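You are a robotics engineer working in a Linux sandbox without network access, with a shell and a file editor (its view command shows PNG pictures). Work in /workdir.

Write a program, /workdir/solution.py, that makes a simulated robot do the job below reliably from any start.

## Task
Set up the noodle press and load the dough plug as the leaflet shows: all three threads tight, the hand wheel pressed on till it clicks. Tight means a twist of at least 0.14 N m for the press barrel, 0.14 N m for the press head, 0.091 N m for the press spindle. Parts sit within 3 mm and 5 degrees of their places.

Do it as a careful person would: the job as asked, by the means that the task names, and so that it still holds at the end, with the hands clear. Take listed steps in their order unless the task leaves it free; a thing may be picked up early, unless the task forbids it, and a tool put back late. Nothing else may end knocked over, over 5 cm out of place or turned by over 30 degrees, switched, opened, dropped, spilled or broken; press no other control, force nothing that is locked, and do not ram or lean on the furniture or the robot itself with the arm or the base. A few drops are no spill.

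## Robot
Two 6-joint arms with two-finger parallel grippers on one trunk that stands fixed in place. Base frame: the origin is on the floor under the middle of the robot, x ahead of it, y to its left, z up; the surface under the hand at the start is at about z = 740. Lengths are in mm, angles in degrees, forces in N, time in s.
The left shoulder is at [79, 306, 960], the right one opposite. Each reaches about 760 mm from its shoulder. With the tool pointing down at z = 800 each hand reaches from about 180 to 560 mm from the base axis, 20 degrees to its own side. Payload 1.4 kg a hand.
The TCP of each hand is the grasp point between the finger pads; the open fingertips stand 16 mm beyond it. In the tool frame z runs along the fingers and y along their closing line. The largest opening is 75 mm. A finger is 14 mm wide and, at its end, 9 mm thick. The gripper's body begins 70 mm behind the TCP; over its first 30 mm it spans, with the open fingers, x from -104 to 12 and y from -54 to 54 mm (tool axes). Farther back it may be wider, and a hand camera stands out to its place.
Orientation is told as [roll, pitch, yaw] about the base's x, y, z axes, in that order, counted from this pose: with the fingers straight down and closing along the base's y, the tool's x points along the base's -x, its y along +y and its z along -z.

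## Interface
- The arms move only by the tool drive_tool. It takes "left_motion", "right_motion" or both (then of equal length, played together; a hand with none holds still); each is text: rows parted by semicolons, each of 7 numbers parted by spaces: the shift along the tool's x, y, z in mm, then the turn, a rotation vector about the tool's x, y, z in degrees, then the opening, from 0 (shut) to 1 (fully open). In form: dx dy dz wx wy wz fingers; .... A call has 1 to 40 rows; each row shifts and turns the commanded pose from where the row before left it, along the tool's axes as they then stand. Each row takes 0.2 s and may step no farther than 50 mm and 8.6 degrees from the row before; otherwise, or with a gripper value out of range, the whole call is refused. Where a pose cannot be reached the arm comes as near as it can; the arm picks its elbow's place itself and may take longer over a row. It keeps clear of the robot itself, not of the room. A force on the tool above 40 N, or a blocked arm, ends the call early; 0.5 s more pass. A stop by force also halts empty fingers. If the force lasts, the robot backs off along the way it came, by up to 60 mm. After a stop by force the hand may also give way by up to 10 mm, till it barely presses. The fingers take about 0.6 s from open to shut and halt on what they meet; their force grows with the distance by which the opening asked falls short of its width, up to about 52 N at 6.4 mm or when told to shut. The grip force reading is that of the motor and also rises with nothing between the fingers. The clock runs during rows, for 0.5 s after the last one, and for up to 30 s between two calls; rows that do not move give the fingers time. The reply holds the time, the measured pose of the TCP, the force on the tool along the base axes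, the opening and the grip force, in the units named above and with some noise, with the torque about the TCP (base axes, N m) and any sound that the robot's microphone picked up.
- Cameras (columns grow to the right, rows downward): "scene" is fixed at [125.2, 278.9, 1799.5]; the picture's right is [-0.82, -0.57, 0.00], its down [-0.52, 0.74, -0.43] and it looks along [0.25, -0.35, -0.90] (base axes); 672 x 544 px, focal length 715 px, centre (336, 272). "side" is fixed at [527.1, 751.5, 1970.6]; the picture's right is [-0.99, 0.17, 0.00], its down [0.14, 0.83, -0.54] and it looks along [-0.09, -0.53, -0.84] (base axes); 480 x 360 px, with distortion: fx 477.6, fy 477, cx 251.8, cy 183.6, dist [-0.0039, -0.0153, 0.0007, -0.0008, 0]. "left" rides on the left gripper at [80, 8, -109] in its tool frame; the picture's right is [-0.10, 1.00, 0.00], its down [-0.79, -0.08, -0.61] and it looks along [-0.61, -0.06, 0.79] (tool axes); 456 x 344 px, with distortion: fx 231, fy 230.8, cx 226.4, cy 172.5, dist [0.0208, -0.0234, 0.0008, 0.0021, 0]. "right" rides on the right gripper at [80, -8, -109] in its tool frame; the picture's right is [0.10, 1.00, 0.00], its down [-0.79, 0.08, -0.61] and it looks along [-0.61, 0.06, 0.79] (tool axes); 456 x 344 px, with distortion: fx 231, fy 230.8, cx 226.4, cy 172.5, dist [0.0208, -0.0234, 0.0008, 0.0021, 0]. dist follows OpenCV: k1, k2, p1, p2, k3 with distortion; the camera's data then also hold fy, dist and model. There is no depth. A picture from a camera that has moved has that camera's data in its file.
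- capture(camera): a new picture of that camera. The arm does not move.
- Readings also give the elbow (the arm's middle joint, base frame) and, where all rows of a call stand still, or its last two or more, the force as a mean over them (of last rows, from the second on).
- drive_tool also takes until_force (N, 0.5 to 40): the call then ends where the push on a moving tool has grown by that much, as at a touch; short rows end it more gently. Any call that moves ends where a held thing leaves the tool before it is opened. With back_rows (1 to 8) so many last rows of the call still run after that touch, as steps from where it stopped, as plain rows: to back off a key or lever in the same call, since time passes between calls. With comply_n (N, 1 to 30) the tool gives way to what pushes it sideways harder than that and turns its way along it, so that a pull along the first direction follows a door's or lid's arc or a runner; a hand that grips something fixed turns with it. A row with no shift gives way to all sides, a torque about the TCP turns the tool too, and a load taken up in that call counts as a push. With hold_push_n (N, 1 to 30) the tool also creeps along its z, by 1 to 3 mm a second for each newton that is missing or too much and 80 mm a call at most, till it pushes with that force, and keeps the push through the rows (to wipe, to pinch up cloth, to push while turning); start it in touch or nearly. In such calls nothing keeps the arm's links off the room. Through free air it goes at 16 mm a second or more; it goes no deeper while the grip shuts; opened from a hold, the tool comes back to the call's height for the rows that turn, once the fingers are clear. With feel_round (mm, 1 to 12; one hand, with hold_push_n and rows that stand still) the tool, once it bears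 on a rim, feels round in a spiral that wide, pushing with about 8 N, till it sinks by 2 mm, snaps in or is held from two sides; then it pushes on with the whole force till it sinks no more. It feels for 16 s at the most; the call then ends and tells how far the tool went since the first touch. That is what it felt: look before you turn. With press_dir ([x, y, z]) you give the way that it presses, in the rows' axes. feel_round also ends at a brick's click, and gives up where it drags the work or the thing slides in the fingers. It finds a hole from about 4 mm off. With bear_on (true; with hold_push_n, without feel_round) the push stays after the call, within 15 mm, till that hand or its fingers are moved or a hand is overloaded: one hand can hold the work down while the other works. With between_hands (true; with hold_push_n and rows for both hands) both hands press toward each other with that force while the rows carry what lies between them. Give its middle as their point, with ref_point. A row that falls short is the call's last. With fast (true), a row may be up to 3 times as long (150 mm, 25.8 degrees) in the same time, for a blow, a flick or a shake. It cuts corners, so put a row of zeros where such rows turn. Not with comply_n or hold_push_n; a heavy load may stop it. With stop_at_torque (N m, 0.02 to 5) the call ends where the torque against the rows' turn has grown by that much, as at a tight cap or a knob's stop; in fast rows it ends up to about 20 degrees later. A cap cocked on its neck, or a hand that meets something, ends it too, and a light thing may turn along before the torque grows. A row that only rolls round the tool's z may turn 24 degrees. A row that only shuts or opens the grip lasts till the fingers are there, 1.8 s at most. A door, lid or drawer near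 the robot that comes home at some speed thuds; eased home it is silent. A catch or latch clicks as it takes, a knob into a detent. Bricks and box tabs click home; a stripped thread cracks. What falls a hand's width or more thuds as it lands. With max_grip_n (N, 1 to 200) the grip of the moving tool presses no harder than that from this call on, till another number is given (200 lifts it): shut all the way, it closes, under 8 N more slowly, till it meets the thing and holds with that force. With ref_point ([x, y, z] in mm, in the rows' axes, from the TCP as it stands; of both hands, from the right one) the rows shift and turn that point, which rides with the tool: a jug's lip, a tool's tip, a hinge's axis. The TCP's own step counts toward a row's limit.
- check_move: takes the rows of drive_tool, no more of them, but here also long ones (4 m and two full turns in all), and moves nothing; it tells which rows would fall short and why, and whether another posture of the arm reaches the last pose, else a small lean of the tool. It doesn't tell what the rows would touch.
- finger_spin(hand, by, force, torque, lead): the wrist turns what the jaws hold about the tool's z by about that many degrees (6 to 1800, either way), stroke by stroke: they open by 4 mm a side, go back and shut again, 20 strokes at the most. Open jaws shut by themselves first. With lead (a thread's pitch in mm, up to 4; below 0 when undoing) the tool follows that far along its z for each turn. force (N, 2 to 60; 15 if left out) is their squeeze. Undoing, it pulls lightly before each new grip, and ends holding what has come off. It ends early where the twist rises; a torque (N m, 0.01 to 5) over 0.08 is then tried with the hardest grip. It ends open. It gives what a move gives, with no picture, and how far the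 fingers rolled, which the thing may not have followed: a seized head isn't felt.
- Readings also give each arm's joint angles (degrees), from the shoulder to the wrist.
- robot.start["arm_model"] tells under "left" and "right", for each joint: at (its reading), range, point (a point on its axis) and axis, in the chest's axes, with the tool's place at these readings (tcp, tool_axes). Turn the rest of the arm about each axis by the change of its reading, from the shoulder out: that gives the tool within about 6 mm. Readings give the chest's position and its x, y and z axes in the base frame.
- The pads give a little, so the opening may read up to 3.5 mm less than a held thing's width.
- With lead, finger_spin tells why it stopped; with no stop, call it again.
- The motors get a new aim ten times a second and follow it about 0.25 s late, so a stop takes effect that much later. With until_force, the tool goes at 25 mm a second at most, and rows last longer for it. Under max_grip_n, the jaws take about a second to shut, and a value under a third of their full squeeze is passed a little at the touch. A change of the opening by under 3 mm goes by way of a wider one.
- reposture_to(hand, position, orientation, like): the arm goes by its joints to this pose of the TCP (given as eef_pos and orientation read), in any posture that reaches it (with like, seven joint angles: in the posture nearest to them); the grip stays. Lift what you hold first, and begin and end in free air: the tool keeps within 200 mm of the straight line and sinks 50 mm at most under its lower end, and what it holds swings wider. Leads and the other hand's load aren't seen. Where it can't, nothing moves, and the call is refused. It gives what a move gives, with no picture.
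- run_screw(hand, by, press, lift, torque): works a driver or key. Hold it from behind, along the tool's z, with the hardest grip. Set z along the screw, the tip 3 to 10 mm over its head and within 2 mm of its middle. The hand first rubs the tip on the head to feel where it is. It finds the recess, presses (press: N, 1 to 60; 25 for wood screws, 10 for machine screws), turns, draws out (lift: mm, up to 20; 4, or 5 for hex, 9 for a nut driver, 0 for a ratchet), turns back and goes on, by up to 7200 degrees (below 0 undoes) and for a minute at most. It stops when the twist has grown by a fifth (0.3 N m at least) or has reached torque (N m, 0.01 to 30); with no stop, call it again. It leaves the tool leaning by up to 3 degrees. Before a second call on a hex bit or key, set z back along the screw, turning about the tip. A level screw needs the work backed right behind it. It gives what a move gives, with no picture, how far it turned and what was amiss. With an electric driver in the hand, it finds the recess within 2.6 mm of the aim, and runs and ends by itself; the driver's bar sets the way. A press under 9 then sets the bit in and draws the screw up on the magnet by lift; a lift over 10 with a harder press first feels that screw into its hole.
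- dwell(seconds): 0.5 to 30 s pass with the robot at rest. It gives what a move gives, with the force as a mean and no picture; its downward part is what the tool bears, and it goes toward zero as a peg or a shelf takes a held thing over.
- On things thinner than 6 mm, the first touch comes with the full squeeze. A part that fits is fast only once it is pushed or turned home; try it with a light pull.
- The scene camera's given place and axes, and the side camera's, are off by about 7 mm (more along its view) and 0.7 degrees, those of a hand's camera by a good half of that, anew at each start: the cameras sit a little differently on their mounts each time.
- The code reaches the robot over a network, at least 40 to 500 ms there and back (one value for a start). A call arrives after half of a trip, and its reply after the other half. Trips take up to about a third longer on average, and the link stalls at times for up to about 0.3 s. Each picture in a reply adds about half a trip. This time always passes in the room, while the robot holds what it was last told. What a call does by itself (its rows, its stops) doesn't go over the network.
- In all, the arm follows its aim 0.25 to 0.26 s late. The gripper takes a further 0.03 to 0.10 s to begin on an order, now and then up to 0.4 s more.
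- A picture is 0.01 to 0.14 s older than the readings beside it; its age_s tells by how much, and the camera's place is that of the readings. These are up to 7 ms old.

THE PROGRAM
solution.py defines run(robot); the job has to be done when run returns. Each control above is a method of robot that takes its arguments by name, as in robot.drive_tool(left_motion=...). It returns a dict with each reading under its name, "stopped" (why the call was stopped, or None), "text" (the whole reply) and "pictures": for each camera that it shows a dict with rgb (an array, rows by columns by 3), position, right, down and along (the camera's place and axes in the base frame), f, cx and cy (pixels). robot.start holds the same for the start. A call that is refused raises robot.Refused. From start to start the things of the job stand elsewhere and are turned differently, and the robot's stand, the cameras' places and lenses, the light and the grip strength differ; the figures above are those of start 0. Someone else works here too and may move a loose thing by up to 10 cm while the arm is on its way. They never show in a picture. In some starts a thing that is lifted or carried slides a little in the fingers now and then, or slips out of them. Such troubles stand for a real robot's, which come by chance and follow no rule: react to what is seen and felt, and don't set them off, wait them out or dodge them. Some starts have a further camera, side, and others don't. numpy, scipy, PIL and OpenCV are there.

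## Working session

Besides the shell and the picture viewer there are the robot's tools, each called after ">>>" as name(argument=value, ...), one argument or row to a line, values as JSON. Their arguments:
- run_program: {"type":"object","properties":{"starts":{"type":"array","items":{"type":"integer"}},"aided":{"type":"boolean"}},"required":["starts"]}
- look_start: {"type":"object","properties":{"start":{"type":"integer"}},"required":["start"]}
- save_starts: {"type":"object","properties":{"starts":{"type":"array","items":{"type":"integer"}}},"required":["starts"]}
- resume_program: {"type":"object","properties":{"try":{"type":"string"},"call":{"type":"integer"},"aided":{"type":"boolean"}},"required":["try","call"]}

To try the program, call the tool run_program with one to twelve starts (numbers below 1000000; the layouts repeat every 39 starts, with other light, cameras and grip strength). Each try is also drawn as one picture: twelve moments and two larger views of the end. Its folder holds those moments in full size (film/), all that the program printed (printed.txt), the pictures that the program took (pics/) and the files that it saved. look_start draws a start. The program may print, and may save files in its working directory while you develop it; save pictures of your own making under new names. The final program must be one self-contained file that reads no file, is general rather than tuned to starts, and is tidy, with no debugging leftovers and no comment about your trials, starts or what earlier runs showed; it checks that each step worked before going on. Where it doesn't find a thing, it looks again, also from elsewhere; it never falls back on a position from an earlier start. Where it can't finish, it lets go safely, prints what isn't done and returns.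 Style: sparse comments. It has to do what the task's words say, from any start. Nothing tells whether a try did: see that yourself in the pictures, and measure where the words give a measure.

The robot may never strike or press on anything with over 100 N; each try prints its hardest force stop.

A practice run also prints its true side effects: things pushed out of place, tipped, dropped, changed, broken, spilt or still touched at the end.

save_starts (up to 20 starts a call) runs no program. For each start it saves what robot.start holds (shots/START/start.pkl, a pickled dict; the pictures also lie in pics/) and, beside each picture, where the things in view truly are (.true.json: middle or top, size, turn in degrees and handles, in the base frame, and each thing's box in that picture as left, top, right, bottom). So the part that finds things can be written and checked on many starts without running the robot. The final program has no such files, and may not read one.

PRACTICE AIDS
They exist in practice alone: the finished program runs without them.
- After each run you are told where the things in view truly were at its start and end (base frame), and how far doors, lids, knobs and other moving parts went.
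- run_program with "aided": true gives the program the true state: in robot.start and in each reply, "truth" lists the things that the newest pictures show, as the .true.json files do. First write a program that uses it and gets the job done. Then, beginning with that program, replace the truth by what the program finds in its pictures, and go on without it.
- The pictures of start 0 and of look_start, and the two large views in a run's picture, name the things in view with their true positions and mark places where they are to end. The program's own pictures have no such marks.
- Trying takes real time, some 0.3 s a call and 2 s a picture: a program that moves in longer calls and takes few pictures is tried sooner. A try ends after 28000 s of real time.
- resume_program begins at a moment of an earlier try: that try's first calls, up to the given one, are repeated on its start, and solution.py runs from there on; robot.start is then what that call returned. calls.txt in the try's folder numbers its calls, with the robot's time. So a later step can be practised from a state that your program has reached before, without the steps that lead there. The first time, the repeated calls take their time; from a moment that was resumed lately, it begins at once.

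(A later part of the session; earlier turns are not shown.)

>>> run_program(
  starts=[18,37,25,35,36,38,40,41,43,45,46,47],
  aided=true,
)

```text
start 18: the program ran to its end; ended at 1361 s after 679 calls; force stops 0; side effects: none; picture: runs/038_start18/film.png
truly, at the start (base frame, mm): press foot middle [523.0, 21.0, 756.0], turned -92.0 degrees; noodle dish middle [488.0, 183.0, 754.0], turned 107.0 degrees; press leg middle [639.0, 301.0, 790.0], turned -106.0 degrees; press leg middle [626.0, 253.0, 790.0], turned -106.0 degrees; press leg middle [612.0, 205.0, 790.0], turned -106.0 degrees; press cradle middle [463.0, 337.0, 748.0], turned 163.0 degrees; noodle die middle [364.0, -122.0, 749.0], turned 7.0 degrees; dough plug middle [678.0, -347.0, 760.0], turned 113.0 degrees; piston middle [380.0, -224.0, 755.0], turned 106.0 degrees; press barrel middle [520.0, -172.0, 778.0], turned -173.0 degrees; press head middle [464.0, -254.0, 757.0], turned -79.0 degrees; press spindle middle [619.0, 405.0, 767.0], turned 143.0 degrees; hand wheel middle [582.0, -305.0, 753.0], turned 99.0 degrees; chilli paste pot middle [394.0, 555.0, 753.0], turned -90.0 degrees; pot cap middle [484.0, 555.0, 745.0], turned -90.0 degrees; steamed leaf parcel middle [389.0, 683.0, 753.0], turned -93.0 degrees
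truly, at the end (base frame, mm): press foot middle [523.0, 21.0, 756.0], turned -92.0 degrees; noodle dish middle [521.0, 20.0, 768.0], turned 93.0 degrees; press leg middle [493.0, 81.0, 799.0], turned -134.0 degrees; press leg middle [488.0, -33.0, 799.0], turned -136.0 degrees; press leg middle [590.0, 20.0, 799.0], turned -129.0 degrees; press cradle middle [515.0, 9.0, 837.0], turned 147.0 degrees; noodle die middle [524.0, 23.0, 846.0], turned 33.0 degrees; dough plug middle [522.0, 21.0, 875.0], turned 139.0 degrees; piston middle [523.0, 23.0, 910.0], turned 131.0 degrees; press barrel middle [524.0, 23.0, 876.0], turned -118.0 degrees; press head middle [524.0, 23.0, 923.0], turned -12.0 degrees; press spindle middle [524.0, 23.0, 954.0], turned 133.0 degrees; hand wheel middle [524.0, 23.0, 984.0], turned 125.0 degrees; dough saucer middle [414.0, -380.0, 747.0], turned -90.0 degrees; chilli paste pot middle [394.0, 555.0, 753.0], turned -90.0 degrees; pot cap middle [484.0, 555.0, 745.0], turned -90.0 degrees
cpu 145 calls 680

start 37: the program ran to its end; ended at 1147 s after 543 calls; force stops 0; side effects: none; picture: runs/038_start37/film.png
truly, at the start (base frame, mm): press foot middle [415.0, 49.0, 756.0], turned -87.0 degrees; noodle dish middle [361.0, 219.0, 754.0], turned -101.0 degrees; press leg middle [581.0, 387.0, 790.0], turned -98.0 degrees; press leg middle [573.0, 338.0, 790.0], turned -98.0 degrees; press leg middle [566.0, 289.0, 790.0], turned -98.0 degrees; press cradle middle [371.0, 399.0, 748.0], turned 114.0 degrees; noodle die middle [369.0, -106.0, 749.0], turned 9.0 degrees; dough plug middle [357.0, -203.0, 760.0], turned 163.0 degrees; piston middle [562.0, 58.0, 755.0], turned -120.0 degrees; press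 barrel middle [452.0, -113.0, 778.0], turned 86.0 degrees; press head middle [484.0, -282.0, 757.0], turned -125.0 degrees; press spindle middle [613.0, 334.0, 767.0], turned 118.0 degrees; hand wheel middle [543.0, -163.0, 753.0], turned -50.0 degrees; chilli paste pot middle [344.0, 605.0, 753.0], turned -90.0 degrees; dough saucer middle [364.0, -330.0, 747.0], turned -90.0 degrees; pot cap middle [434.0, 605.0, 745.0], turned -90.0 degrees
truly, at the end (base frame, mm): press foot middle [415.0, 49.0, 756.0], turned -87.0 degrees; noodle dish middle [414.0, 51.0, 768.0], turned -62.0 degrees; press leg middle [381.0, 105.0, 799.0], turned -137.0 degrees; press leg middle [383.0, -9.0, 799.0], turned -138.0 degrees; press leg middle [481.0, 50.0, 799.0], turned -138.0 degrees; press cradle middle [406.0, 63.0, 837.0], turned 30.0 degrees; noodle die middle [415.0, 48.0, 846.0], turned 123.0 degrees; dough plug middle [416.0, 46.0, 875.0], turned -177.0 degrees; piston middle [414.0, 49.0, 910.0], turned -97.0 degrees; press barrel middle [415.0, 49.0, 876.0], turned 116.0 degrees; press head middle [415.0, 49.0, 923.0], turned -32.0 degrees; press spindle middle [662.0, 323.0, 753.0], turned -177.0 degrees; hand wheel middle [543.0, -163.0, 753.0], turned -50.0 degrees; dough saucer middle [364.0, -330.0, 747.0], turned -90.0 degrees; pot cap middle [434.0, 605.0, 745.0], turned -90.0 degrees; pin rack middle [567.0, 313.0, 753.0], turned -97.0 degrees
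Trying again, as the left arm stopped in row 9 (left hand): the held thing left the tool; the commanded pose is now the measured one.
Trying again, as the spindle could not be reached.
Trying again, as the spindle could not be reached.
Trying again, as the spindle could not be reached.
Trying again, as the spindle could not be reached.
Trying again, as the spindle could not be reached.
Trying again, as the spindle could not be reached.
Trying again, as the spindle could not be reached.
Trying again, as the spindle could not be reached.
Trying again, as the spindle could not be reached.
Stopped, as the spindle could not be fitted. Not fitted: spindle, wheel.
cpu 217 calls 544

start 25: the program ran to its end; ended at 1928 s after 790 calls; force stops 0; side effects: none; picture: runs/038_start25/film.png
truly, at the start (base frame, mm): press foot middle [394.0, -226.0, 756.0], turned 78.0 degrees; noodle dish middle [389.0, -25.0, 754.0], turned 163.0 degrees; press leg middle [549.0, 143.0, 790.0], turned -85.0 degrees; press leg middle [553.0, 93.0, 790.0], turned -85.0 degrees; press leg middle [557.0, 43.0, 790.0], turned -85.0 degrees; press cradle middle [391.0, 167.0, 748.0], turned 78.0 degrees; noodle die middle [336.0, -433.0, 749.0], turned -153.0 degrees; dough plug middle [417.0, -612.0, 760.0], turned 137.0 degrees; piston middle [553.0, -405.0, 755.0], turned -171.0 degrees; press barrel middle [466.0, -395.0, 778.0], turned 142.0 degrees; press head middle [580.0, -488.0, 757.0], turned 67.0 degrees; press spindle middle [752.0, 139.0, 767.0], turned -99.0 degrees; hand wheel middle [550.0, -263.0, 753.0], turned -157.0 degrees; chilli paste pot middle [344.0, 405.0, 753.0], turned -90.0 degrees; pot cap middle [434.0, 405.0, 745.0], turned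 -90.0 degrees; steamed leaf parcel middle [339.0, 533.0, 753.0], turned -93.0 degrees
truly, at the end (base frame, mm): press foot middle [394.0, -226.0, 756.0], turned 78.0 degrees; noodle dish middle [394.0, -227.0, 768.0], turned 91.0 degrees; press leg middle [329.0, -213.0, 798.0], turned -118.0 degrees; press leg middle [438.0, -177.0, 798.0], turned -118.0 degrees; press leg middle [414.0, -289.0, 798.0], turned -103.0 degrees; press cradle middle [378.0, -223.0, 837.0], turned 77.0 degrees; noodle die middle [393.0, -226.0, 846.0], turned -96.0 degrees; dough plug middle [395.0, -227.0, 875.0], turned 134.0 degrees; piston middle [393.0, -226.0, 910.0], turned -138.0 degrees; press barrel middle [394.0, -226.0, 876.0], turned 170.0 degrees; press head middle [394.0, -226.0, 923.0], turned 112.0 degrees; press spindle middle [738.0, 152.0, 752.0], turned -90.0 degrees; hand wheel middle [550.0, -263.0, 753.0], turned -157.0 degrees; chilli paste pot middle [344.0, 405.0, 753.0], turned -90.0 degrees; steamed leaf parcel middle [339.0, 533.0, 753.0], turned -93.0 degrees; pot cap middle [434.0, 405.0, 745.0], turned -90.0 degrees
Trying again, as the right arm stopped in row 9 (right hand): the held thing left the tool; the commanded pose is now the measured one.
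Trying again, as the spindle could not be reached.
Trying again, as the spindle could not be reached.
Trying again, as the spindle could not be reached.
Trying again, as the spindle could not be reached.
Trying again, as the spindle could not be reached.
Trying again, as the spindle could not be reached.
Trying again, as the spindle could not be reached.
Trying again, as the spindle could not be reached.
Trying again, as the spindle could not be reached.
Trying again, as the spindle could not be reached.
Stopped, as the spindle could not be fitted. Not fitted: spindle, wheel.
cpu 495 calls 791

start 35: the program ran to its end; ended at 1397 s after 607 calls; force stops 0; side effects: none; picture: runs/038_start35/film.png
truly, at the start (base frame, mm): press foot middle [434.0, -16.0, 756.0], turned -89.0 degrees; noodle dish middle [448.0, 161.0, 754.0], turned 122.0 degrees; press leg middle [579.0, 333.0, 790.0], turned -98.0 degrees; press leg middle [572.0, 284.0, 790.0], turned -98.0 degrees; press leg middle [565.0, 234.0, 790.0], turned -98.0 degrees; press cradle middle [387.0, 330.0, 748.0], turned 6.0 degrees; noodle die middle [329.0, -243.0, 749.0], turned 78.0 degrees; dough plug middle [531.0, -498.0, 760.0], turned -116.0 degrees; piston middle [468.0, -329.0, 755.0], turned -119.0 degrees; press barrel middle [352.0, -169.0, 778.0], turned 90.0 degrees; press head middle [443.0, -183.0, 757.0], turned -102.0 degrees; press spindle middle [562.0, -97.0, 767.0], turned 32.0 degrees; hand wheel middle [538.0, -196.0, 753.0], turned -45.0 degrees; dough saucer middle [364.0, -380.0, 747.0], turned -90.0 degrees; chilli paste pot middle [344.0, 555.0, 753.0], turned -90.0 degrees; pot cap middle [434.0, 555.0, 745.0], turned -90.0 degrees
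truly, at the end (base frame, mm): press foot middle [434.0, -16.0, 756.0], turned -89.0 degrees; noodle dish middle [435.0, -15.0, 768.0], turned 85.0 degrees; press leg middle [399.0, 40.0, 799.0], turned -146.0 degrees; press leg middle [402.0, -74.0, 798.0], turned -140.0 degrees; press leg middle [500.0, -14.0, 798.0], turned -143.0 degrees; press cradle middle [450.0, -16.0, 837.0], turned -89.0 degrees; noodle die middle [434.0, -16.0, 846.0], turned 119.0 degrees; dough plug middle [435.0, -17.0, 875.0], turned -65.0 degrees; piston middle [433.0, -16.0, 910.0], turned -84.0 degrees; press barrel middle [434.0, -16.0, 876.0], turned 141.0 degrees; press head middle [434.0, -16.0, 923.0], turned -26.0 degrees; press spindle middle [434.0, -16.0, 954.0], turned 6.0 degrees; hand wheel middle [434.0, -16.0, 984.0], turned 2.0 degrees; dough saucer middle [364.0, -380.0, 747.0], turned -90.0 degrees; pot cap middle [434.0, 555.0, 745.0], turned -90.0 degrees; thumb nut middle [539.0, 560.0, 748.0], turned -90.0 degrees
cpu 160 calls 608

start 36: the program ran to its end; ended at 1392 s after 568 calls; force stops 0; side effects: none; picture: runs/038_start36/film.png
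truly, at the start (base frame, mm): press foot middle [296.0, -84.0, 756.0], turned -86.0 degrees; noodle dish middle [310.0, 92.0, 754.0], turned -165.0 degrees; press leg middle [461.0, 300.0, 790.0], turned -94.0 degrees; press leg middle [458.0, 250.0, 790.0], turned -94.0 degrees; press leg middle [454.0, 200.0, 790.0], turned -94.0 degrees; press cradle middle [268.0, 275.0, 748.0], turned 68.0 degrees; noodle die middle [488.0, -104.0, 749.0], turned -34.0 degrees; dough plug middle [360.0, -355.0, 760.0], turned -68.0 degrees; piston middle [263.0, -238.0, 755.0], turned -106.0 degrees; press barrel middle [454.0, -228.0, 778.0], turned 9.0 degrees; press head middle [356.0, -238.0, 757.0], turned -29.0 degrees; press spindle middle [478.0, 4.0, 767.0], turned -104.0 degrees; hand wheel middle [252.0, -319.0, 753.0], turned -147.0 degrees; chilli paste pot middle [244.0, 505.0, 753.0], turned -90.0 degrees; pot cap middle [334.0, 505.0, 745.0], turned -90.0 degrees; thumb nut middle [439.0, 510.0, 748.0], turned -90.0 degrees
truly, at the end (base frame, mm): press foot middle [296.0, -84.0, 756.0], turned -86.0 degrees; noodle dish middle [295.0, -85.0, 768.0], turned -161.0 degrees; press leg middle [258.0, -29.0, 798.0], turned -153.0 degrees; press leg middle [362.0, -79.0, 799.0], turned -149.0 degrees; press leg middle [268.0, -143.0, 799.0], turned -158.0 degrees; press cradle middle [287.0, -70.0, 837.0], turned 34.0 degrees; noodle die middle [295.0, -83.0, 846.0], turned -11.0 degrees; dough plug middle [294.0, -86.0, 875.0], turned -11.0 degrees; piston middle [297.0, -84.0, 910.0], turned -119.0 degrees; press barrel middle [296.0, -84.0, 876.0], turned 32.0 degrees; press head middle [296.0, -84.0, 923.0], turned -101.0 degrees; press spindle middle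 [296.0, -84.0, 954.0], turned -39.0 degrees; hand wheel middle [296.0, -84.0, 984.0], turned -170.0 degrees; dough saucer middle [264.0, -430.0, 747.0], turned -90.0 degrees; chilli paste pot middle [244.0, 505.0, 753.0], turned -90.0 degrees; pot cap middle [334.0, 505.0, 745.0], turned -90.0 degrees
cpu 162 calls 569

start 38: the program ran to its end; ended at 1311 s after 519 calls; force stops 0; side effects: none; picture: runs/038_start38/film.png
truly, at the start (base frame, mm): press foot middle [345.0, -196.0, 756.0], turned -92.0 degrees; noodle dish middle [373.0, -34.0, 754.0], turned -177.0 degrees; press leg middle [538.0, 169.0, 790.0], turned -110.0 degrees; press leg middle [521.0, 121.0, 790.0], turned -110.0 degrees; press leg middle [504.0, 74.0, 790.0], turned -110.0 degrees; press cradle middle [351.0, 145.0, 748.0], turned -172.0 degrees; noodle die middle [496.0, -292.0, 749.0], turned -87.0 degrees; dough plug middle [458.0, -605.0, 760.0], turned 115.0 degrees; piston middle [437.0, -511.0, 755.0], turned 101.0 degrees; press barrel middle [482.0, -389.0, 778.0], turned 113.0 degrees; press head middle [308.0, -408.0, 757.0], turned -80.0 degrees; press spindle middle [517.0, 3.0, 767.0], turned 161.0 degrees; hand wheel middle [499.0, -96.0, 753.0], turned 155.0 degrees; chilli paste pot middle [294.0, 405.0, 753.0], turned -90.0 degrees; pot cap middle [384.0, 405.0, 745.0], turned -90.0 degrees; steamed leaf parcel middle [289.0, 533.0, 753.0], turned -93.0 degrees
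truly, at the end (base frame, mm): press foot middle [345.0, -196.0, 756.0], turned -93.0 degrees; noodle dish middle [343.0, -197.0, 768.0], turned -142.0 degrees; press leg middle [314.0, -138.0, 798.0], turned -157.0 degrees; press leg middle [309.0, -252.0, 798.0], turned -158.0 degrees; press leg middle [411.0, -199.0, 798.0], turned -147.0 degrees; press cradle middle [336.0, -210.0, 837.0], turned 148.0 degrees; noodle die middle [345.0, -196.0, 846.0], turned -69.0 degrees; dough plug middle [346.0, -197.0, 875.0], turned 130.0 degrees; piston middle [345.0, -197.0, 910.0], turned 154.0 degrees; press barrel middle [345.0, -197.0, 876.0], turned 150.0 degrees; press head middle [345.0, -197.0, 923.0], turned -27.0 degrees; press spindle middle [345.0, -197.0, 954.0], turned -99.0 degrees; hand wheel middle [345.0, -197.0, 984.0], turned 169.0 degrees; chilli paste pot middle [294.0, 405.0, 753.0], turned -90.0 degrees; pot cap middle [384.0, 405.0, 745.0], turned -90.0 degrees; dough saucer middle [314.0, -530.0, 747.0], turned -90.0 degrees
cpu 150 calls 520

start 40: the program ran to its end; ended at 1243 s after 548 calls; force stops 0; side effects: none; picture: runs/038_start40/film.png
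truly, at the start (base frame, mm): press foot middle [336.0, 0.0, 756.0], turned -99.0 degrees; noodle dish middle [314.0, 160.0, 754.0], turned -90.0 degrees; press leg middle [537.0, 281.0, 790.0], turned -100.0 degrees; press leg middle [528.0, 232.0, 790.0], turned -100.0 degrees; press leg middle [519.0, 183.0, 790.0], turned -100.0 degrees; press cradle middle [378.0, 311.0, 748.0], turned 74.0 degrees; noodle die middle [307.0, -153.0, 749.0], turned -157.0 degrees; dough plug middle [357.0, -266.0, 760.0], turned 3.0 degrees; piston middle [289.0, -254.0, 755.0], turned -133.0 degrees; press barrel middle [497.0, 19.0, 778.0], turned 111.0 degrees; press head middle [566.0, -267.0, 757.0], turned -175.0 degrees; press spindle middle [236.0, 156.0, 767.0], turned -124.0 degrees; hand wheel middle [459.0, -199.0, 753.0], turned 160.0 degrees; dough saucer middle [314.0, -380.0, 747.0], turned -90.0 degrees; pin rack middle [523.0, 208.0, 753.0], turned -100.0 degrees; leaflet middle [692.0, 12.0, 873.0], turned -90.0 degrees
truly, at the end (base frame, mm): press foot middle [336.0, 0.0, 756.0], turned -99.0 degrees; noodle dish middle [335.0, 1.0, 768.0], turned 179.0 degrees; press leg middle [312.0, 62.0, 798.0], turned -149.0 degrees; press leg middle [294.0, -51.0, 799.0], turned -169.0 degrees; press leg middle [401.0, -10.0, 798.0], turned -126.0 degrees; press cradle middle [330.0, 16.0, 837.0], turned 20.0 degrees; noodle die middle [336.0, -1.0, 846.0], turned -138.0 degrees; dough plug middle [336.0, -1.0, 875.0], turned 49.0 degrees; piston middle [336.0, 0.0, 910.0], turned -138.0 degrees; press barrel middle [336.0, 0.0, 876.0], turned 140.0 degrees; press head middle [336.0, 0.0, 923.0], turned -70.0 degrees; press spindle middle [336.0, 0.0, 954.0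], turned -116.0 degrees; hand wheel middle [336.0, 0.0, 984.0], turned -165.0 degrees; dough saucer middle [314.0, -380.0, 747.0], turned -90.0 degrees; chilli paste pot middle [294.0, 555.0, 753.0], turned -90.0 degrees; pot cap middle [384.0, 555.0, 745.0], turned -90.0 degrees
cpu 155 calls 549

start 41: the program ran to its end; ended at 1842 s after 753 calls; force stops 0; side effects: none; picture: runs/038_start41/film.png
truly, at the start (base frame, mm): press foot middle [431.0, -39.0, 756.0], turned -11.0 degrees; noodle dish middle [353.0, 242.0, 754.0], turned 88.0 degrees; press leg middle [452.0, 273.0, 790.0], turned -72.0 degrees; press leg middle [467.0, 226.0, 790.0], turned -72.0 degrees; press leg middle [483.0, 178.0, 790.0], turned -72.0 degrees; press cradle middle [467.0, 424.0, 748.0], turned 10.0 degrees; noodle die middle [321.0, -194.0, 749.0], turned -63.0 degrees; dough plug middle [398.0, -190.0, 760.0], turned 83.0 degrees; piston middle [333.0, -278.0, 755.0], turned 131.0 degrees; press barrel middle [592.0, -284.0, 778.0], turned -129.0 degrees; press head middle [480.0, -204.0, 757.0], turned -13.0 degrees; press spindle middle [656.0, 252.0, 767.0], turned 105.0 degrees; hand wheel middle [586.0, -112.0, 753.0], turned -48.0 degrees; pin rack middle [475.0, 202.0, 753.0], turned -72.0 degrees; dough saucer middle [364.0, -380.0, 747.0], turned -90.0 degrees; leaflet middle [738.0, 0.0, 873.0], turned -90.0 degrees
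truly, at the end (base frame, mm): press foot middle [431.0, -39.0, 756.0], turned -11.0 degrees; noodle dish middle [431.0, -39.0, 768.0], turned 38.0 degrees; press leg middle [443.0, 26.0, 798.0], turned -101.0 degrees; press leg middle [369.0, -60.0, 798.0], turned -76.0 degrees; press leg middle [481.0, -82.0, 799.0], turned -73.0 degrees; press cradle middle [434.0, -22.0, 837.0], turned -11.0 degrees; noodle die middle [431.0, -38.0, 846.0], turned -43.0 degrees; dough plug middle [429.0, -40.0, 875.0], turned 109.0 degrees; piston middle [430.0, -39.0, 910.0], turned 155.0 degrees; press barrel middle [431.0, -39.0, 876.0], turned -49.0 degrees; press head middle [344.0, -148.0, 769.0], turned 74.0 degrees; press spindle middle [656.0, 252.0, 767.0], turned 105.0 degrees; hand wheel middle [586.0, -112.0, 753.0], turned -48.0 degrees; dough saucer middle [364.0, -380.0, 747.0], turned -90.0 degrees; chilli paste pot middle [344.0, 555.0, 753.0], turned -90.0 degrees; pot cap middle [434.0, 555.0, 745.0], turned -90.0 degrees
Trying again, as the left arm stopped in row 3 (left hand): the held thing left the tool; the commanded pose is now the measured one.
Trying again, as the right arm stopped in row 16 (right hand): the held thing left the tool; the commanded pose is now the measured one.
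Trying again, as the head could not be reached.
Trying again, as the head cannot be brought to its place.
Trying again, as there is no place to put the head down.
Trying again, as there is no place to put the head down.
Trying again, as there is no place to put the head down.
Trying again, as there is no place to put the head down.
Trying again, as there is no place to put the head down.
Trying again, as there is no place to put the head down.
Trying again, as there is no place to put the head down.
Stopped, as the head could not be fitted. Not fitted: head, spindle, wheel.
cpu 513 calls 754

start 43: the program ran to its end; ended at 2289 s after 740 calls; force stops 0; side effects: none; picture: runs/038_start43/film.png
truly, at the start (base frame, mm): press foot middle [295.0, 33.0, 756.0], turned -78.0 degrees; noodle dish middle [299.0, 213.0, 754.0], turned -94.0 degrees; press leg middle [447.0, 425.0, 790.0], turned -83.0 degrees; press leg middle [453.0, 375.0, 790.0], turned -83.0 degrees; press leg middle [460.0, 326.0, 790.0], turned -83.0 degrees; press cradle middle [308.0, 374.0, 748.0], turned -159.0 degrees; noodle die middle [368.0, -197.0, 749.0], turned 7.0 degrees; dough plug middle [418.0, -298.0, 760.0], turned 175.0 degrees; piston middle [236.0, -113.0, 755.0], turned 77.0 degrees; press barrel middle [207.0, -208.0, 778.0], turned -121.0 degrees; press head middle [443.0, -190.0, 757.0], turned 10.0 degrees; press spindle middle [460.0, 163.0, 767.0], turned -15.0 degrees; hand wheel middle [449.0, -53.0, 753.0], turned -113.0 degrees; dough saucer middle [264.0, -330.0, 747.0], turned -90.0 degrees; pin rack middle [457.0, 351.0, 753.0], turned -83.0 degrees; leaflet middle [635.0, -10.0, 873.0], turned -91.0 degrees
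truly, at the end (base frame, mm): press foot middle [345.0, 80.0, 756.0], turned -80.0 degrees; noodle dish middle [345.0, 82.0, 768.0], turned 139.0 degrees; press leg middle [302.0, 131.0, 798.0], turned -151.0 degrees; press leg middle [410.0, 92.0, 799.0], turned -141.0 degrees; press leg middle [322.0, 18.0, 798.0], turned -156.0 degrees; press cradle middle [339.0, 64.0, 837.0], turned 160.0 degrees; noodle die middle [345.0, 79.0, 846.0], turned 67.0 degrees; dough plug middle [418.0, -298.0, 760.0], turned 175.0 degrees; piston middle [236.0, -113.0, 755.0], turned 77.0 degrees; press barrel middle [207.0, -208.0, 778.0], turned -121.0 degrees; press head middle [443.0, -190.0, 757.0], turned 10.0 degrees; press spindle middle [460.0, 163.0, 767.0], turned -15.0 degrees; hand wheel middle [449.0, -53.0, 753.0], turned -113.0 degrees; dough saucer middle [264.0, -330.0, 747.0], turned -90.0 degrees; chilli paste pot middle [244.0, 605.0, 753.0], turned -90.0 degrees; pin rack middle [456.0, 351.0, 753.0], turned -83.0 degrees
Trying again, as the barrel could not be reached.
Trying again, as the barrel could not be reached.
Trying again, as the barrel could not be reached.
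Trying again, as the barrel could not be reached.
Trying again, as the barrel could not be reached.
Trying again, as the barrel could not be reached.
Trying again, as the barrel could not be reached.
Trying again, as the barrel could not be reached.
Trying again, as the barrel could not be reached.
Trying again, as the barrel could not be reached.
Stopped, as the barrel could not be fitted. Not fitted: barrel, plug, piston, head, spindle, wheel.
cpu 776 calls 741

start 45: the program ran to its end; ended at 1363 s after 652 calls; force stops 0; side effects: none; picture: runs/038_start45/film.png
truly, at the start (base frame, mm): press foot middle [363.0, -208.0, 756.0], turned -1.0 degrees; noodle dish middle [399.0, -4.0, 754.0], turned 118.0 degrees; press leg middle [566.0, 265.0, 790.0], turned -87.0 degrees; press leg middle [569.0, 215.0, 790.0], turned -87.0 degrees; press leg middle [571.0, 165.0, 790.0], turned -87.0 degrees; press cradle middle [442.0, 259.0, 748.0], turned -87.0 degrees; noodle die middle [339.0, -375.0, 749.0], turned 108.0 degrees; dough plug middle [324.0, -589.0, 760.0], turned 135.0 degrees; piston middle [441.0, -339.0, 755.0], turned 178.0 degrees; press barrel middle [482.0, -485.0, 778.0], turned 121.0 degrees; press head middle [515.0, -44.0, 757.0], turned 120.0 degrees; press spindle middle [439.0, 97.0, 767.0], turned 31.0 degrees; hand wheel middle [533.0, -280.0, 753.0], turned 85.0 degrees; chilli paste pot middle [344.0, 455.0, 753.0], turned -90.0 degrees; pot cap middle [434.0, 455.0, 745.0], turned -90.0 degrees; dough saucer middle [364.0, -480.0, 747.0], turned -90.0 degrees
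truly, at the end (base frame, mm): press foot middle [363.0, -208.0, 756.0], turned -1.0 degrees; noodle dish middle [365.0, -208.0, 768.0], turned 56.0 degrees; press leg middle [365.0, -142.0, 799.0], turned -143.0 degrees; press leg middle [305.0, -239.0, 798.0], turned -157.0 degrees; press leg middle [420.0, -242.0, 798.0], turned -133.0 degrees; press cradle middle [377.0, -216.0, 837.0], turned -121.0 degrees; noodle die middle [363.0, -208.0, 850.0], turned -37.0 degrees; dough plug middle [324.0, -589.0, 760.0], turned 135.0 degrees; piston middle [441.0, -339.0, 755.0], turned 178.0 degrees; press barrel middle [482.0, -485.0, 778.0], turned 121.0 degrees; press head middle [515.0, -44.0, 757.0], turned 120.0 degrees; press spindle middle [439.0, 97.0, 767.0], turned 31.0 degrees; hand wheel middle [533.0, -280.0, 753.0], turned 85.0 degrees; chilli paste pot middle [344.0, 455.0, 753.0], turned -90.0 degrees; dough saucer middle [364.0, -480.0, 747.0], turned -90.0 degrees; pot cap middle [434.0, 455.0, 745.0], turned -90.0 degrees
Trying again, as the die does not sit right.
Trying again, as the die could not be gripped.
Trying again, as the die could not be gripped.
Trying again, as the right arm stopped in row 5 (right hand): the held thing left the tool; the commanded pose is now the measured one.
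Trying again, as the right arm stopped in row 5 (right hand): the held thing left the tool; the commanded pose is now the measured one.
Trying again, as the right arm stopped in row 5 (right hand): the held thing left the tool; the commanded pose is now the measured one.
Trying again, as the right arm stopped in row 5 (right hand): the held thing left the tool; the commanded pose is now the measured one.
Trying again, as the right arm stopped in row 5 (right hand): the held thing left the tool; the commanded pose is now the measured one.
Trying again, as the right arm stopped in row 5 (right hand): the held thing left the tool; the commanded pose is now the measured one.
Trying again, as the right arm stopped in row 5 (right hand): the held thing left the tool; the commanded pose is now the measured one.
Stopped, as the die could not be fitted. Not fitted: die, barrel, plug, piston, head, spindle, wheel.
cpu 268 calls 653

start 46: the program ran to its end; ended at 1474 s after 628 calls; force stops 0; side effects: none; picture: runs/038_start46/film.png
truly, at the start (base frame, mm): press foot middle [465.0, -74.0, 756.0], turned 160.0 degrees; noodle dish middle [282.0, 121.0, 754.0], turned 177.0 degrees; press leg middle [479.0, 236.0, 790.0], turned -87.0 degrees; press leg middle [482.0, 186.0, 790.0], turned -87.0 degrees; press leg middle [484.0, 136.0, 790.0], turned -87.0 degrees; press cradle middle [351.0, 324.0, 748.0], turned 95.0 degrees; noodle die middle [264.0, -192.0, 749.0], turned -127.0 degrees; dough plug middle [371.0, -337.0, 760.0], turned -65.0 degrees; piston middle [509.0, -319.0, 755.0], turned 70.0 degrees; press barrel middle [291.0, -104.0, 778.0], turned -128.0 degrees; press head middle [386.0, -261.0, 757.0], turned -94.0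 degrees; press spindle middle [313.0, 214.0, 767.0], turned 16.0 degrees; hand wheel middle [551.0, -432.0, 753.0], turned -129.0 degrees; dough saucer middle [314.0, -430.0, 747.0], turned -90.0 degrees; pin rack middle [483.0, 161.0, 753.0], turned -87.0 degrees; leaflet middle [693.0, -27.0, 873.0], turned -92.0 degrees
truly, at the end (base frame, mm): press foot middle [465.0, -74.0, 756.0], turned 160.0 degrees; noodle dish middle [464.0, -75.0, 768.0], turned 173.0 degrees; press leg middle [423.0, -24.0, 798.0], turned -131.0 degrees; press leg middle [443.0, -136.0, 798.0], turned -150.0 degrees; press leg middle [530.0, -63.0, 798.0], turned -107.0 degrees; press cradle middle [454.0, -61.0, 837.0], turned 40.0 degrees; noodle die middle [465.0, -74.0, 846.0], turned -167.0 degrees; dough plug middle [462.0, -74.0, 875.0], turned -52.0 degrees; piston middle [465.0, -75.0, 910.0], turned 102.0 degrees; press barrel middle [465.0, -74.0, 876.0], turned -108.0 degrees; press head middle [465.0, -74.0, 923.0], turned -17.0 degrees; press spindle middle [465.0, -74.0, 954.0], turned -59.0 degrees; hand wheel middle [465.0, -74.0, 984.0], turned -62.0 degrees; dough saucer middle [314.0, -430.0, 747.0], turned -90.0 degrees; chilli paste pot middle [294.0, 505.0, 753.0], turned -90.0 degrees; pot cap middle [384.0, 505.0, 745.0], turned -90.0 degrees
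cpu 153 calls 629

start 47: the program ran to its end; ended at 1271 s after 609 calls; force stops 0; side effects: none; picture: runs/038_start47/film.png
truly, at the start (base frame, mm): press foot middle [483.0, -173.0, 756.0], turned -110.0 degrees; noodle dish middle [342.0, 1.0, 754.0], turned -85.0 degrees; press leg middle [543.0, 157.0, 790.0], turned -91.0 degrees; press leg middle [542.0, 107.0, 790.0], turned -91.0 degrees; press leg middle [541.0, 57.0, 790.0], turned -91.0 degrees; press cradle middle [410.0, 201.0, 748.0], turned -101.0 degrees; noodle die middle [482.0, -499.0, 749.0], turned 173.0 degrees; dough plug middle [312.0, -285.0, 760.0], turned -82.0 degrees; piston middle [303.0, -409.0, 755.0], turned 61.0 degrees; press barrel middle [386.0, -344.0, 778.0], turned 81.0 degrees; press head middle [650.0, -445.0, 757.0], turned 72.0 degrees; press spindle middle [670.0, 130.0, 767.0], turned 70.0 degrees; hand wheel middle [428.0, -427.0, 753.0], turned 76.0 degrees; chilli paste pot middle [344.0, 405.0, 753.0], turned -90.0 degrees; pot cap middle [434.0, 405.0, 745.0], turned -90.0 degrees; steamed leaf parcel middle [339.0, 533.0, 753.0], turned -93.0 degrees
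truly, at the end (base frame, mm): press foot middle [483.0, -173.0, 756.0], turned -110.0 degrees; noodle dish middle [482.0, -172.0, 768.0], turned -165.0 degrees; press leg middle [471.0, -108.0, 798.0], turned -122.0 degrees; press leg middle [433.0, -216.0, 798.0], turned -121.0 degrees; press leg middle [545.0, -195.0, 798.0], turned -141.0 degrees; press cradle middle [498.0, -179.0, 837.0], turned -110.0 degrees; noodle die middle [482.0, -173.0, 846.0], turned -146.0 degrees; dough plug middle [484.0, -174.0, 875.0], turned -74.0 degrees; piston middle [482.0, -174.0, 910.0], turned 114.0 degrees; press barrel middle [482.0, -173.0, 876.0], turned 142.0 degrees; press head middle [482.0, -173.0, 923.0], turned 151.0 degrees; press spindle middle [482.0, -173.0, 954.0], turned -45.0 degrees; hand wheel middle [482.0, -173.0, 984.0], turned 110.0 degrees; chilli paste pot middle [344.0, 405.0, 753.0], turned -90.0 degrees; steamed leaf parcel middle [339.0, 533.0, 753.0], turned -93.0 degrees; dough saucer middle [364.0, -530.0, 747.0], turned -90.0 degrees
cpu 152 calls 610
```

```bash
cd /workdir; for s in 37 25; do echo == $s; awk '/======== spindle/{p=1} p' runs/038_start$s/trace.txt | grep -v "feel_round" | cut -c1-200 | head -24; done; echo; grep -n "!!\|TROUBLE" runs/038_start25/trace.txt | head -12 | cut -c1-200
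```

```text
== 37
 470  958.4 fit_part ======== spindle cpu132
 473  968.2   track spindle True q0.77/96 best0.77 of 5 [617.8 333.2 739.6] y-0 l0.2 true[613 334 740] t0 err[4.8 -0.8 -0.4]
 473  968.2   track rack True q0.64/252 best0.83 of 5 [567.7 312.5 739.9] y83 l0.3 true[567 313 740] t0 err[0.7 -0.5 -0.1]
 480  979.7   track spindle True q0.80/99 [617.6 333.9 740.2] y-0 l0.2 true[613 334 740] t0 err[4.6 -0.1 0.2]
 484  985.6   shut F[-1 1 1] Mz0.02 w24.5 z785.2
 484  985.6   take_hold left tilt48 q[-4 46 99 -14 88 -2] left[2.3 -0.3 0.5 0.1 0.1 0.1]
 485  988.2     play 9 !! in row 9 (left hand): the held thing left the tool F[3 -0 -1] Mz-0.05 w0.0 z818.0 q5 -2 lag[0.0 0.0 0.0 0.0 0.0 0.0] true[659 323 736] t90 err[-42.6 10.4 37.0]
 485  988.2 transfer TROUBLE the left arm stopped in row 9 (left hand): the held thing left the tool; the commanded pose is now the measured one
 485  988.2 recover !! spindle true[659 323 736] t90 err[-41.4 10.9 4.2]
 488  993.9 search !! spindle cpu134
 490  996.8   suspects q0.43/93 best0.84 of 20 ['[665.3 348.8 751.2] y-84 l89.5', '[856.4 431.0 744.7] y120 l73.9'] true[662 323 735] t90 err[-46.0 10.8 5.0]
 494 1011.5   suspects q0.28/119 best0.82 of 16 ['[665.5 348.8 751.3] y91 l90.3', '[665.8 276.9 752.3] y90 l89.9'] true[662 323 735] t90 err[-46.0 10.8 5.0]
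 494 1011.5   suspects q0.27/122 best0.79 of 17 ['[666.0 350.7 751.5] y96 l90.7', '[683.9 348.5 741.2] y-123 l72.6'] true[662 323 735] t90 err[-46.0 10.8 5.0]
 494 1011.5   examine q0.83/116 best0.83 of 22 [666.9 348.9 750.1] y95 l90.6
 494 1011.5   search !! True [666.9 348.9 750.1] y95 l90.6 true[662 323 735] t90 err[4.9 25.9 15.1] cpu148
 494 1011.5 look_for !! head
 496 1018.6   track head True q0.86/207 [416.8 47.9 905.4] y30 l0.2 true[415 49 906] t0 err[1.8 -1.1 -0.6]
 496 1018.6 search !! spindle cpu149
 498 1023.1   suspects q0.36/119 best0.81 of 20 ['[667.4 349.4 748.6] y-93 l89.4', '[822.7 427.8 753.1] y108 l89.3'] true[662 323 735] t90 err[4.9 25.9 15.1]
 502 1038.3   suspects q0.16/122 best0.80 of 15 ['[662.8 349.4 748.8] y-91 l89.1'] true[662 323 735] t90 err[4.9 25.9 15.1]
 502 1038.3   suspects q0.26/123 best0.78 of 15 ['[665.8 349.3 749.2] y110 l90.2'] true[662 323 735] t90 err[4.9 25.9 15.1]
 502 1038.3   examine q0.47/114 best0.81 of 6 [663.0 349.3 748.3] y-88 l88.5
 502 1038.3   search !! True [663.0 349.3 748.3] y-88 l88.5 true[662 323 735] t90 err[1.0 26.3 13.3] cpu161
 502 1038.3 take_hold TROUBLE the spindle could not be reached
== 25
 559 1169.2 fit_part ======== spindle cpu170
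 562 1179.8   track spindle True q0.72/120 [746.3 143.1 738.5] y0 l0.5 true[752 139 740] t0 err[-5.7 4.1 -1.5]
 568 1189.1   track spindle True q0.76/102 best0.76 of 2 [746.6 143.2 738.5] y0 l0.7 true[752 139 740] t0 err[-5.4 4.2 -1.5]
 573 1196.0   track spindle True q0.78/102 best0.78 of 2 [745.6 146.0 738.5] y0 l1.1 true[752 139 740] t0 err[-6.4 7.0 -1.5]
 577 1202.1   track spindle True q0.78/100 [746.2 144.2 738.3] y0 l1.4 true[752 139 740] t0 err[-5.8 5.2 -1.7]
 582 1208.9   track spindle False q0.25/102 [746.2 144.2 738.3] y0 l1.4 true[738 152 726] t74 err[8.2 -7.8 12.3]
 582 1208.9 look_for !! spindle
 584 1212.0   track spindle False q0.35/124 best0.43 of 5 [746.2 144.2 738.3] y0 l1.4 true[738 152 726] t74 err[8.2 -7.8 12.3]
 586 1214.9   track spindle False q0.35/124 best0.49 of 4 [746.2 144.2 738.3] y0 l1.4 true[738 152 726] t74 err[8.2 -7.8 12.3]
 588 1218.0   track spindle False q0.37/124 best0.54 of 4 [746.2 144.2 738.3] y0 l1.4 true[738 152 726] t74 err[8.2 -7.8 12.3]
 590 1221.7   track spindle False q0.35/126 best0.49 of 4 [746.2 144.2 738.3] y0 l1.4 true[738 152 726] t74 err[8.2 -7.8 12.3]
 590 1221.7 search !! spindle cpu173
 592 1224.9   suspects q0.43/122 best0.72 of 19 ['[751.6 147.8 744.9] y158 l76.1', '[752.8 159.6 744.4] y-177 l75.8'] true[738 152 726] t74 err[8.2 -7.8 12.3]
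 596 1237.9   suspects q0.41/124 best0.73 of 15 ['[751.7 150.4 744.5] y159 l76.1', '[753.2 162.4 743.9] y-176 l75.0'] true[738 152 726] t74 err[8.2 -7.8 12.3]
 596 1237.9   suspects q0.28/126 best0.69 of 15 ['[748.6 139.8 743.7] y142 l75.8', '[734.5 137.5 742.9] y121 l72.0'] true[738 152 726] t74 err[8.2 -7.8 12.3]
 596 1237.9   examine q0.72/101 best0.73 of 14 None
 600 1246.3   suspects q0.40/124 best0.82 of 15 ['[757.8 149.1 740.5] y164 l69.8', '[752.8 159.2 744.4] y-177 l75.6'] true[738 152 726] t74 err[8.2 -7.8 12.3]
 600 1246.3   suspects q0.30/124 best0.70 of 15 ['[750.9 139.5 744.7] y144 l77.9', '[735.1 136.5 743.1] y121 l72.3'] true[738 152 726] t74 err[8.2 -7.8 12.3]
 600 1246.3   examine q0.70/103 best0.85 of 14 [758.4 150.9 738.1] y170 l67.2
 600 1246.3   search !! True [758.4 150.9 738.1] y170 l67.2 true[738 152 726] t74 err[20.4 -1.1 12.1] cpu186
 600 1246.3   close_in !! False
 600 1246.3 take_hold TROUBLE the spindle could not be reached
 600 1246.3 transfer TROUBLE the spindle could not be reached
 600 1246.3 recover !! spindle true[738 152 726] t74 err[20.4 -1.1 12.1]

77: 260  516.9   close_in !! False
204: 490  998.3     play 9 !! n row 9 (right hand): the held thing left the tool F[-4 1 -1] Mz-0.05 w30.4 z799.4 q5 -4 lag[0.0 0.0 0.0 0.0 0.0 0.0] true[570 -485 740] t0 err[10.4 -2.6 36.0]
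205: 490  998.3 transfer TROUBLE the right arm stopped in row 9 (right hand): the held thing left the tool; the commanded pose is now the measured one
206: 490  998.3 recover !! head true[570 -485 740] t0 err[11.7 -0.9 0.5]
207: 492 1002.1 search !! head cpu146
212: 498 1019.6   search !! True [572.0 -483.7 739.7] y0 l0.4 true[570 -485 740] t0 err[2.0 1.3 -0.3] cpu159
213: 499 1022.6 look_for !! barrel
223: 520 1068.4   load q0.78/158 best0.79 of 81  !! slid d [-0.5 0.0 0.2 -0.0 0.2 -0.0] [392.1 -225.5 934.5] y48 l0.4 true[394 -226 934] t1 err[-1.9 0.5 0.5]
250: 582 1208.9 look_for !! spindle
255: 590 1221.7 search !! spindle cpu173
263: 600 1246.3   search !! True [758.4 150.9 738.1] y170 l67.2 true[738 152 726] t74 err[20.4 -1.1 12.1] cpu186
264: 600 1246.3   close_in !! False
```

```bash
cd /workdir; awk '/======== die/{p=1} p' runs/038_start45/trace.txt | cut -c1-200 | head -42
```

```text
 272  567.3 fit_part ======== die cpu128
 275  577.1   track die True q0.88/89 [339.6 -375.4 739.0] y0 l0.2 true[339 -375 740] t0 err[0.6 -0.4 -1.0]
 275  577.1   track foot True q0.82/248 [364.2 -207.6 739.1] y88 l0.6 true[363 -208 740] t0 err[1.2 0.4 -0.9]
 275  577.1   track saucer True q0.90/74 [363.5 -478.2 737.8] y0 l1.3 true[364 -480 740] t0 err[-0.5 1.8 -2.2]
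 278  581.5   track die True q0.86/89 [339.5 -376.0 738.5] y-0 l0.2 true[339 -375 740] t0 err[0.5 -1.0 -1.5]
 281  586.1   shut F[2 0 -0] Mz0.00 w40.7 z762.7
 281  586.1   take_hold right tilt0 q[-15 32 117 32 90 2] left[-0.4 -1.3 0.2 -0.0 0.1 -0.1]
 283  588.5   load q0.88/62 best0.88 of 81   d [-0.3 -1.0 0.0 -0.3 -0.3 -0.0] [338.6 -375.6 769.7] y-0 l0.1 true[338 -375 771] t0 err[0.6 -0.6 -1.3]
 283  588.5 put berth [364.0 -207.5 838.8] y-31 l0.0
 286  597.1   load q0.89/62 best0.91 of 81   d [-0.0 -0.0 0.0 -0.1 -0.1 -0.0] [363.9 -208.2 881.5] y29 l0.1 true[364 -208 883] t0 err[-0.1 -0.2 -1.5]
 286  597.1   track cradle True q0.81/344 [362.7 -208.1 828.5] y-32 l0.3 true[364 -208 829] t0 err[-1.3 0.1 -0.5]
 291  607.1   load q0.89/61 best0.89 of 81   d [-0.1 0.1 0.2 0.1 0.1 0.0] [362.3 -207.7 854.7] y28 l0.2 true[362 -207 856] t0 err[0.3 -0.7 -1.3]
 291  607.1   track cradle True q0.83/299 [363.2 -209.3 828.5] y-32 l0.5 true[364 -208 829] t0 err[-0.8 -1.1 -0.5]
 291  607.1   line_up (60, None) tilt0 q[16 24 98 59 89 5] bias[-0.2 -0.8 -0.0 0.4 -0.0 0.0]
 296  621.6   feel_round r1.7 f2.5 F[-0 -1 3] Mz0.00 w40.6 z867.7 true[361 -210 845] t1 err[0.5 -0.2 -1.3] 
 297  625.2   feel_round r2.4 f3.5 F[-1 -0 3] Mz-0.01 w40.6 z867.6 true[361 -210 845] t1 err[0.5 -0.2 -1.4] 
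 298  629.2   feel_round r3.1 f4.5 F[2 1 5] Mz-0.03 w40.6 z867.3 true[360 -210 844] t2 err[1.5 -0.3 -0.7] 
 299  633.7   feel_round r3.8 f5.5 F[-2 -0 4] Mz0.01 w40.6 z866.4 true[360 -209 843] t4 err[1.2 -0.9 -0.6] 
 299  633.7   sink True off[-1.9 -0.5 3.4] F[-2 -0 4] Mz0.01 w40.6 z866.4 true[360 -209 843] t4 err[1.2 -0.9 -0.6]
 302  637.6 check 
 305  639.9   track cradle True q0.86/81 best0.86 of 2 [363.0 -208.0 827.7] y-31 l0.4 true[363 -209 829] t0 err[0.2 0.5 -1.3]
 307  642.9   track cradle True q0.85/67 best0.85 of 2 [363.7 -209.2 827.9] y-32 l0.4 true[363 -209 829] t0 err[0.8 -0.7 -1.1]
 309  647.0   track cradle True q0.77/61 best0.78 of 2 [363.6 -209.2 828.6] y-32 l0.6 true[363 -209 829] t0 err[0.8 -0.7 -0.4]
 309  647.0 check TROUBLE the die does not sit right
 309  647.0 recover !! die true[363 -208 830] t25 err[-2.8 2.0 6.4]
 310  648.0 look_for !! cradle
 312  652.1   track cradle True q0.78/55 best0.80 of 2 [363.2 -209.5 828.3] y-32 l0.3 true[363 -209 829] t0 err[0.4 -1.0 -0.7]
 314  656.6   track die True q0.75/67 [360.6 -207.4 838.6] y28 l4.6 true[363 -208 830] t25 err[-2.4 0.6 8.6]
 314  656.6   track piston True q0.88/129 [441.2 -341.9 739.5] y-0 l0.2 true[441 -339 740] t0 err[0.2 -2.9 -0.5]
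 317  660.8   track die True q0.77/80 [359.5 -207.0 840.1] y28 l4.9 true[363 -208 830] t25 err[-3.5 1.0 10.1]
 320  667.3   shut F[-2 -2 6] Mz-0.03 w20.5 z874.9
 324  673.5   track die True q0.79/86 [356.7 -207.2 839.6] y28 l4.8 true[363 -207 823] t63 err[-6.3 -0.2 16.6]
 324  673.5   track piston True q0.85/108 [441.7 -340.6 739.5] y-0 l0.1 true[441 -339 740] t0 err[0.7 -1.6 -0.5]
 327  677.9   track die True q0.82/81 [357.3 -207.9 838.2] y28 l4.7 true[363 -207 823] t63 err[-5.7 -0.9 15.2]
 331  685.2   shut F[2 0 1] Mz0.02 w17.6 z861.8
 335  691.4   track die True q0.76/70 best0.76 of 3 [356.6 -211.0 837.7] y28 l4.8 true[363 -208 825] t90 err[-6.4 -3.0 12.7]
 335  691.4   track piston True q0.85/128 [441.4 -340.2 739.0] y-0 l0.2 true[441 -339 740] t0 err[0.4 -1.2 -1.0]
 338  695.8   track die True q0.76/72 best0.76 of 2 [355.6 -212.5 837.3] y28 l4.1 true[363 -208 825] t90 err[-7.4 -4.5 12.3]
 341  701.6   shut F[0 -0 -1] Mz0.00 w17.6 z862.1
 345  707.7   track die True q0.80/88 [356.8 -215.5 838.8] y28 l3.9 true[365 -209 825] t90 err[-8.2 -6.5 13.8]
 345  707.7   track foot True q0.84/263 [362.6 -208.7 740.0] y89 l0.4 true[363 -208 740] t0 err[-0.4 -0.7 -0.0]
 345  707.7   track piston True q0.87/130 [440.5 -339.9 739.7] y0 l0.2 true[441 -339 740] t0 err[-0.5 -0.9 -0.3]
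```

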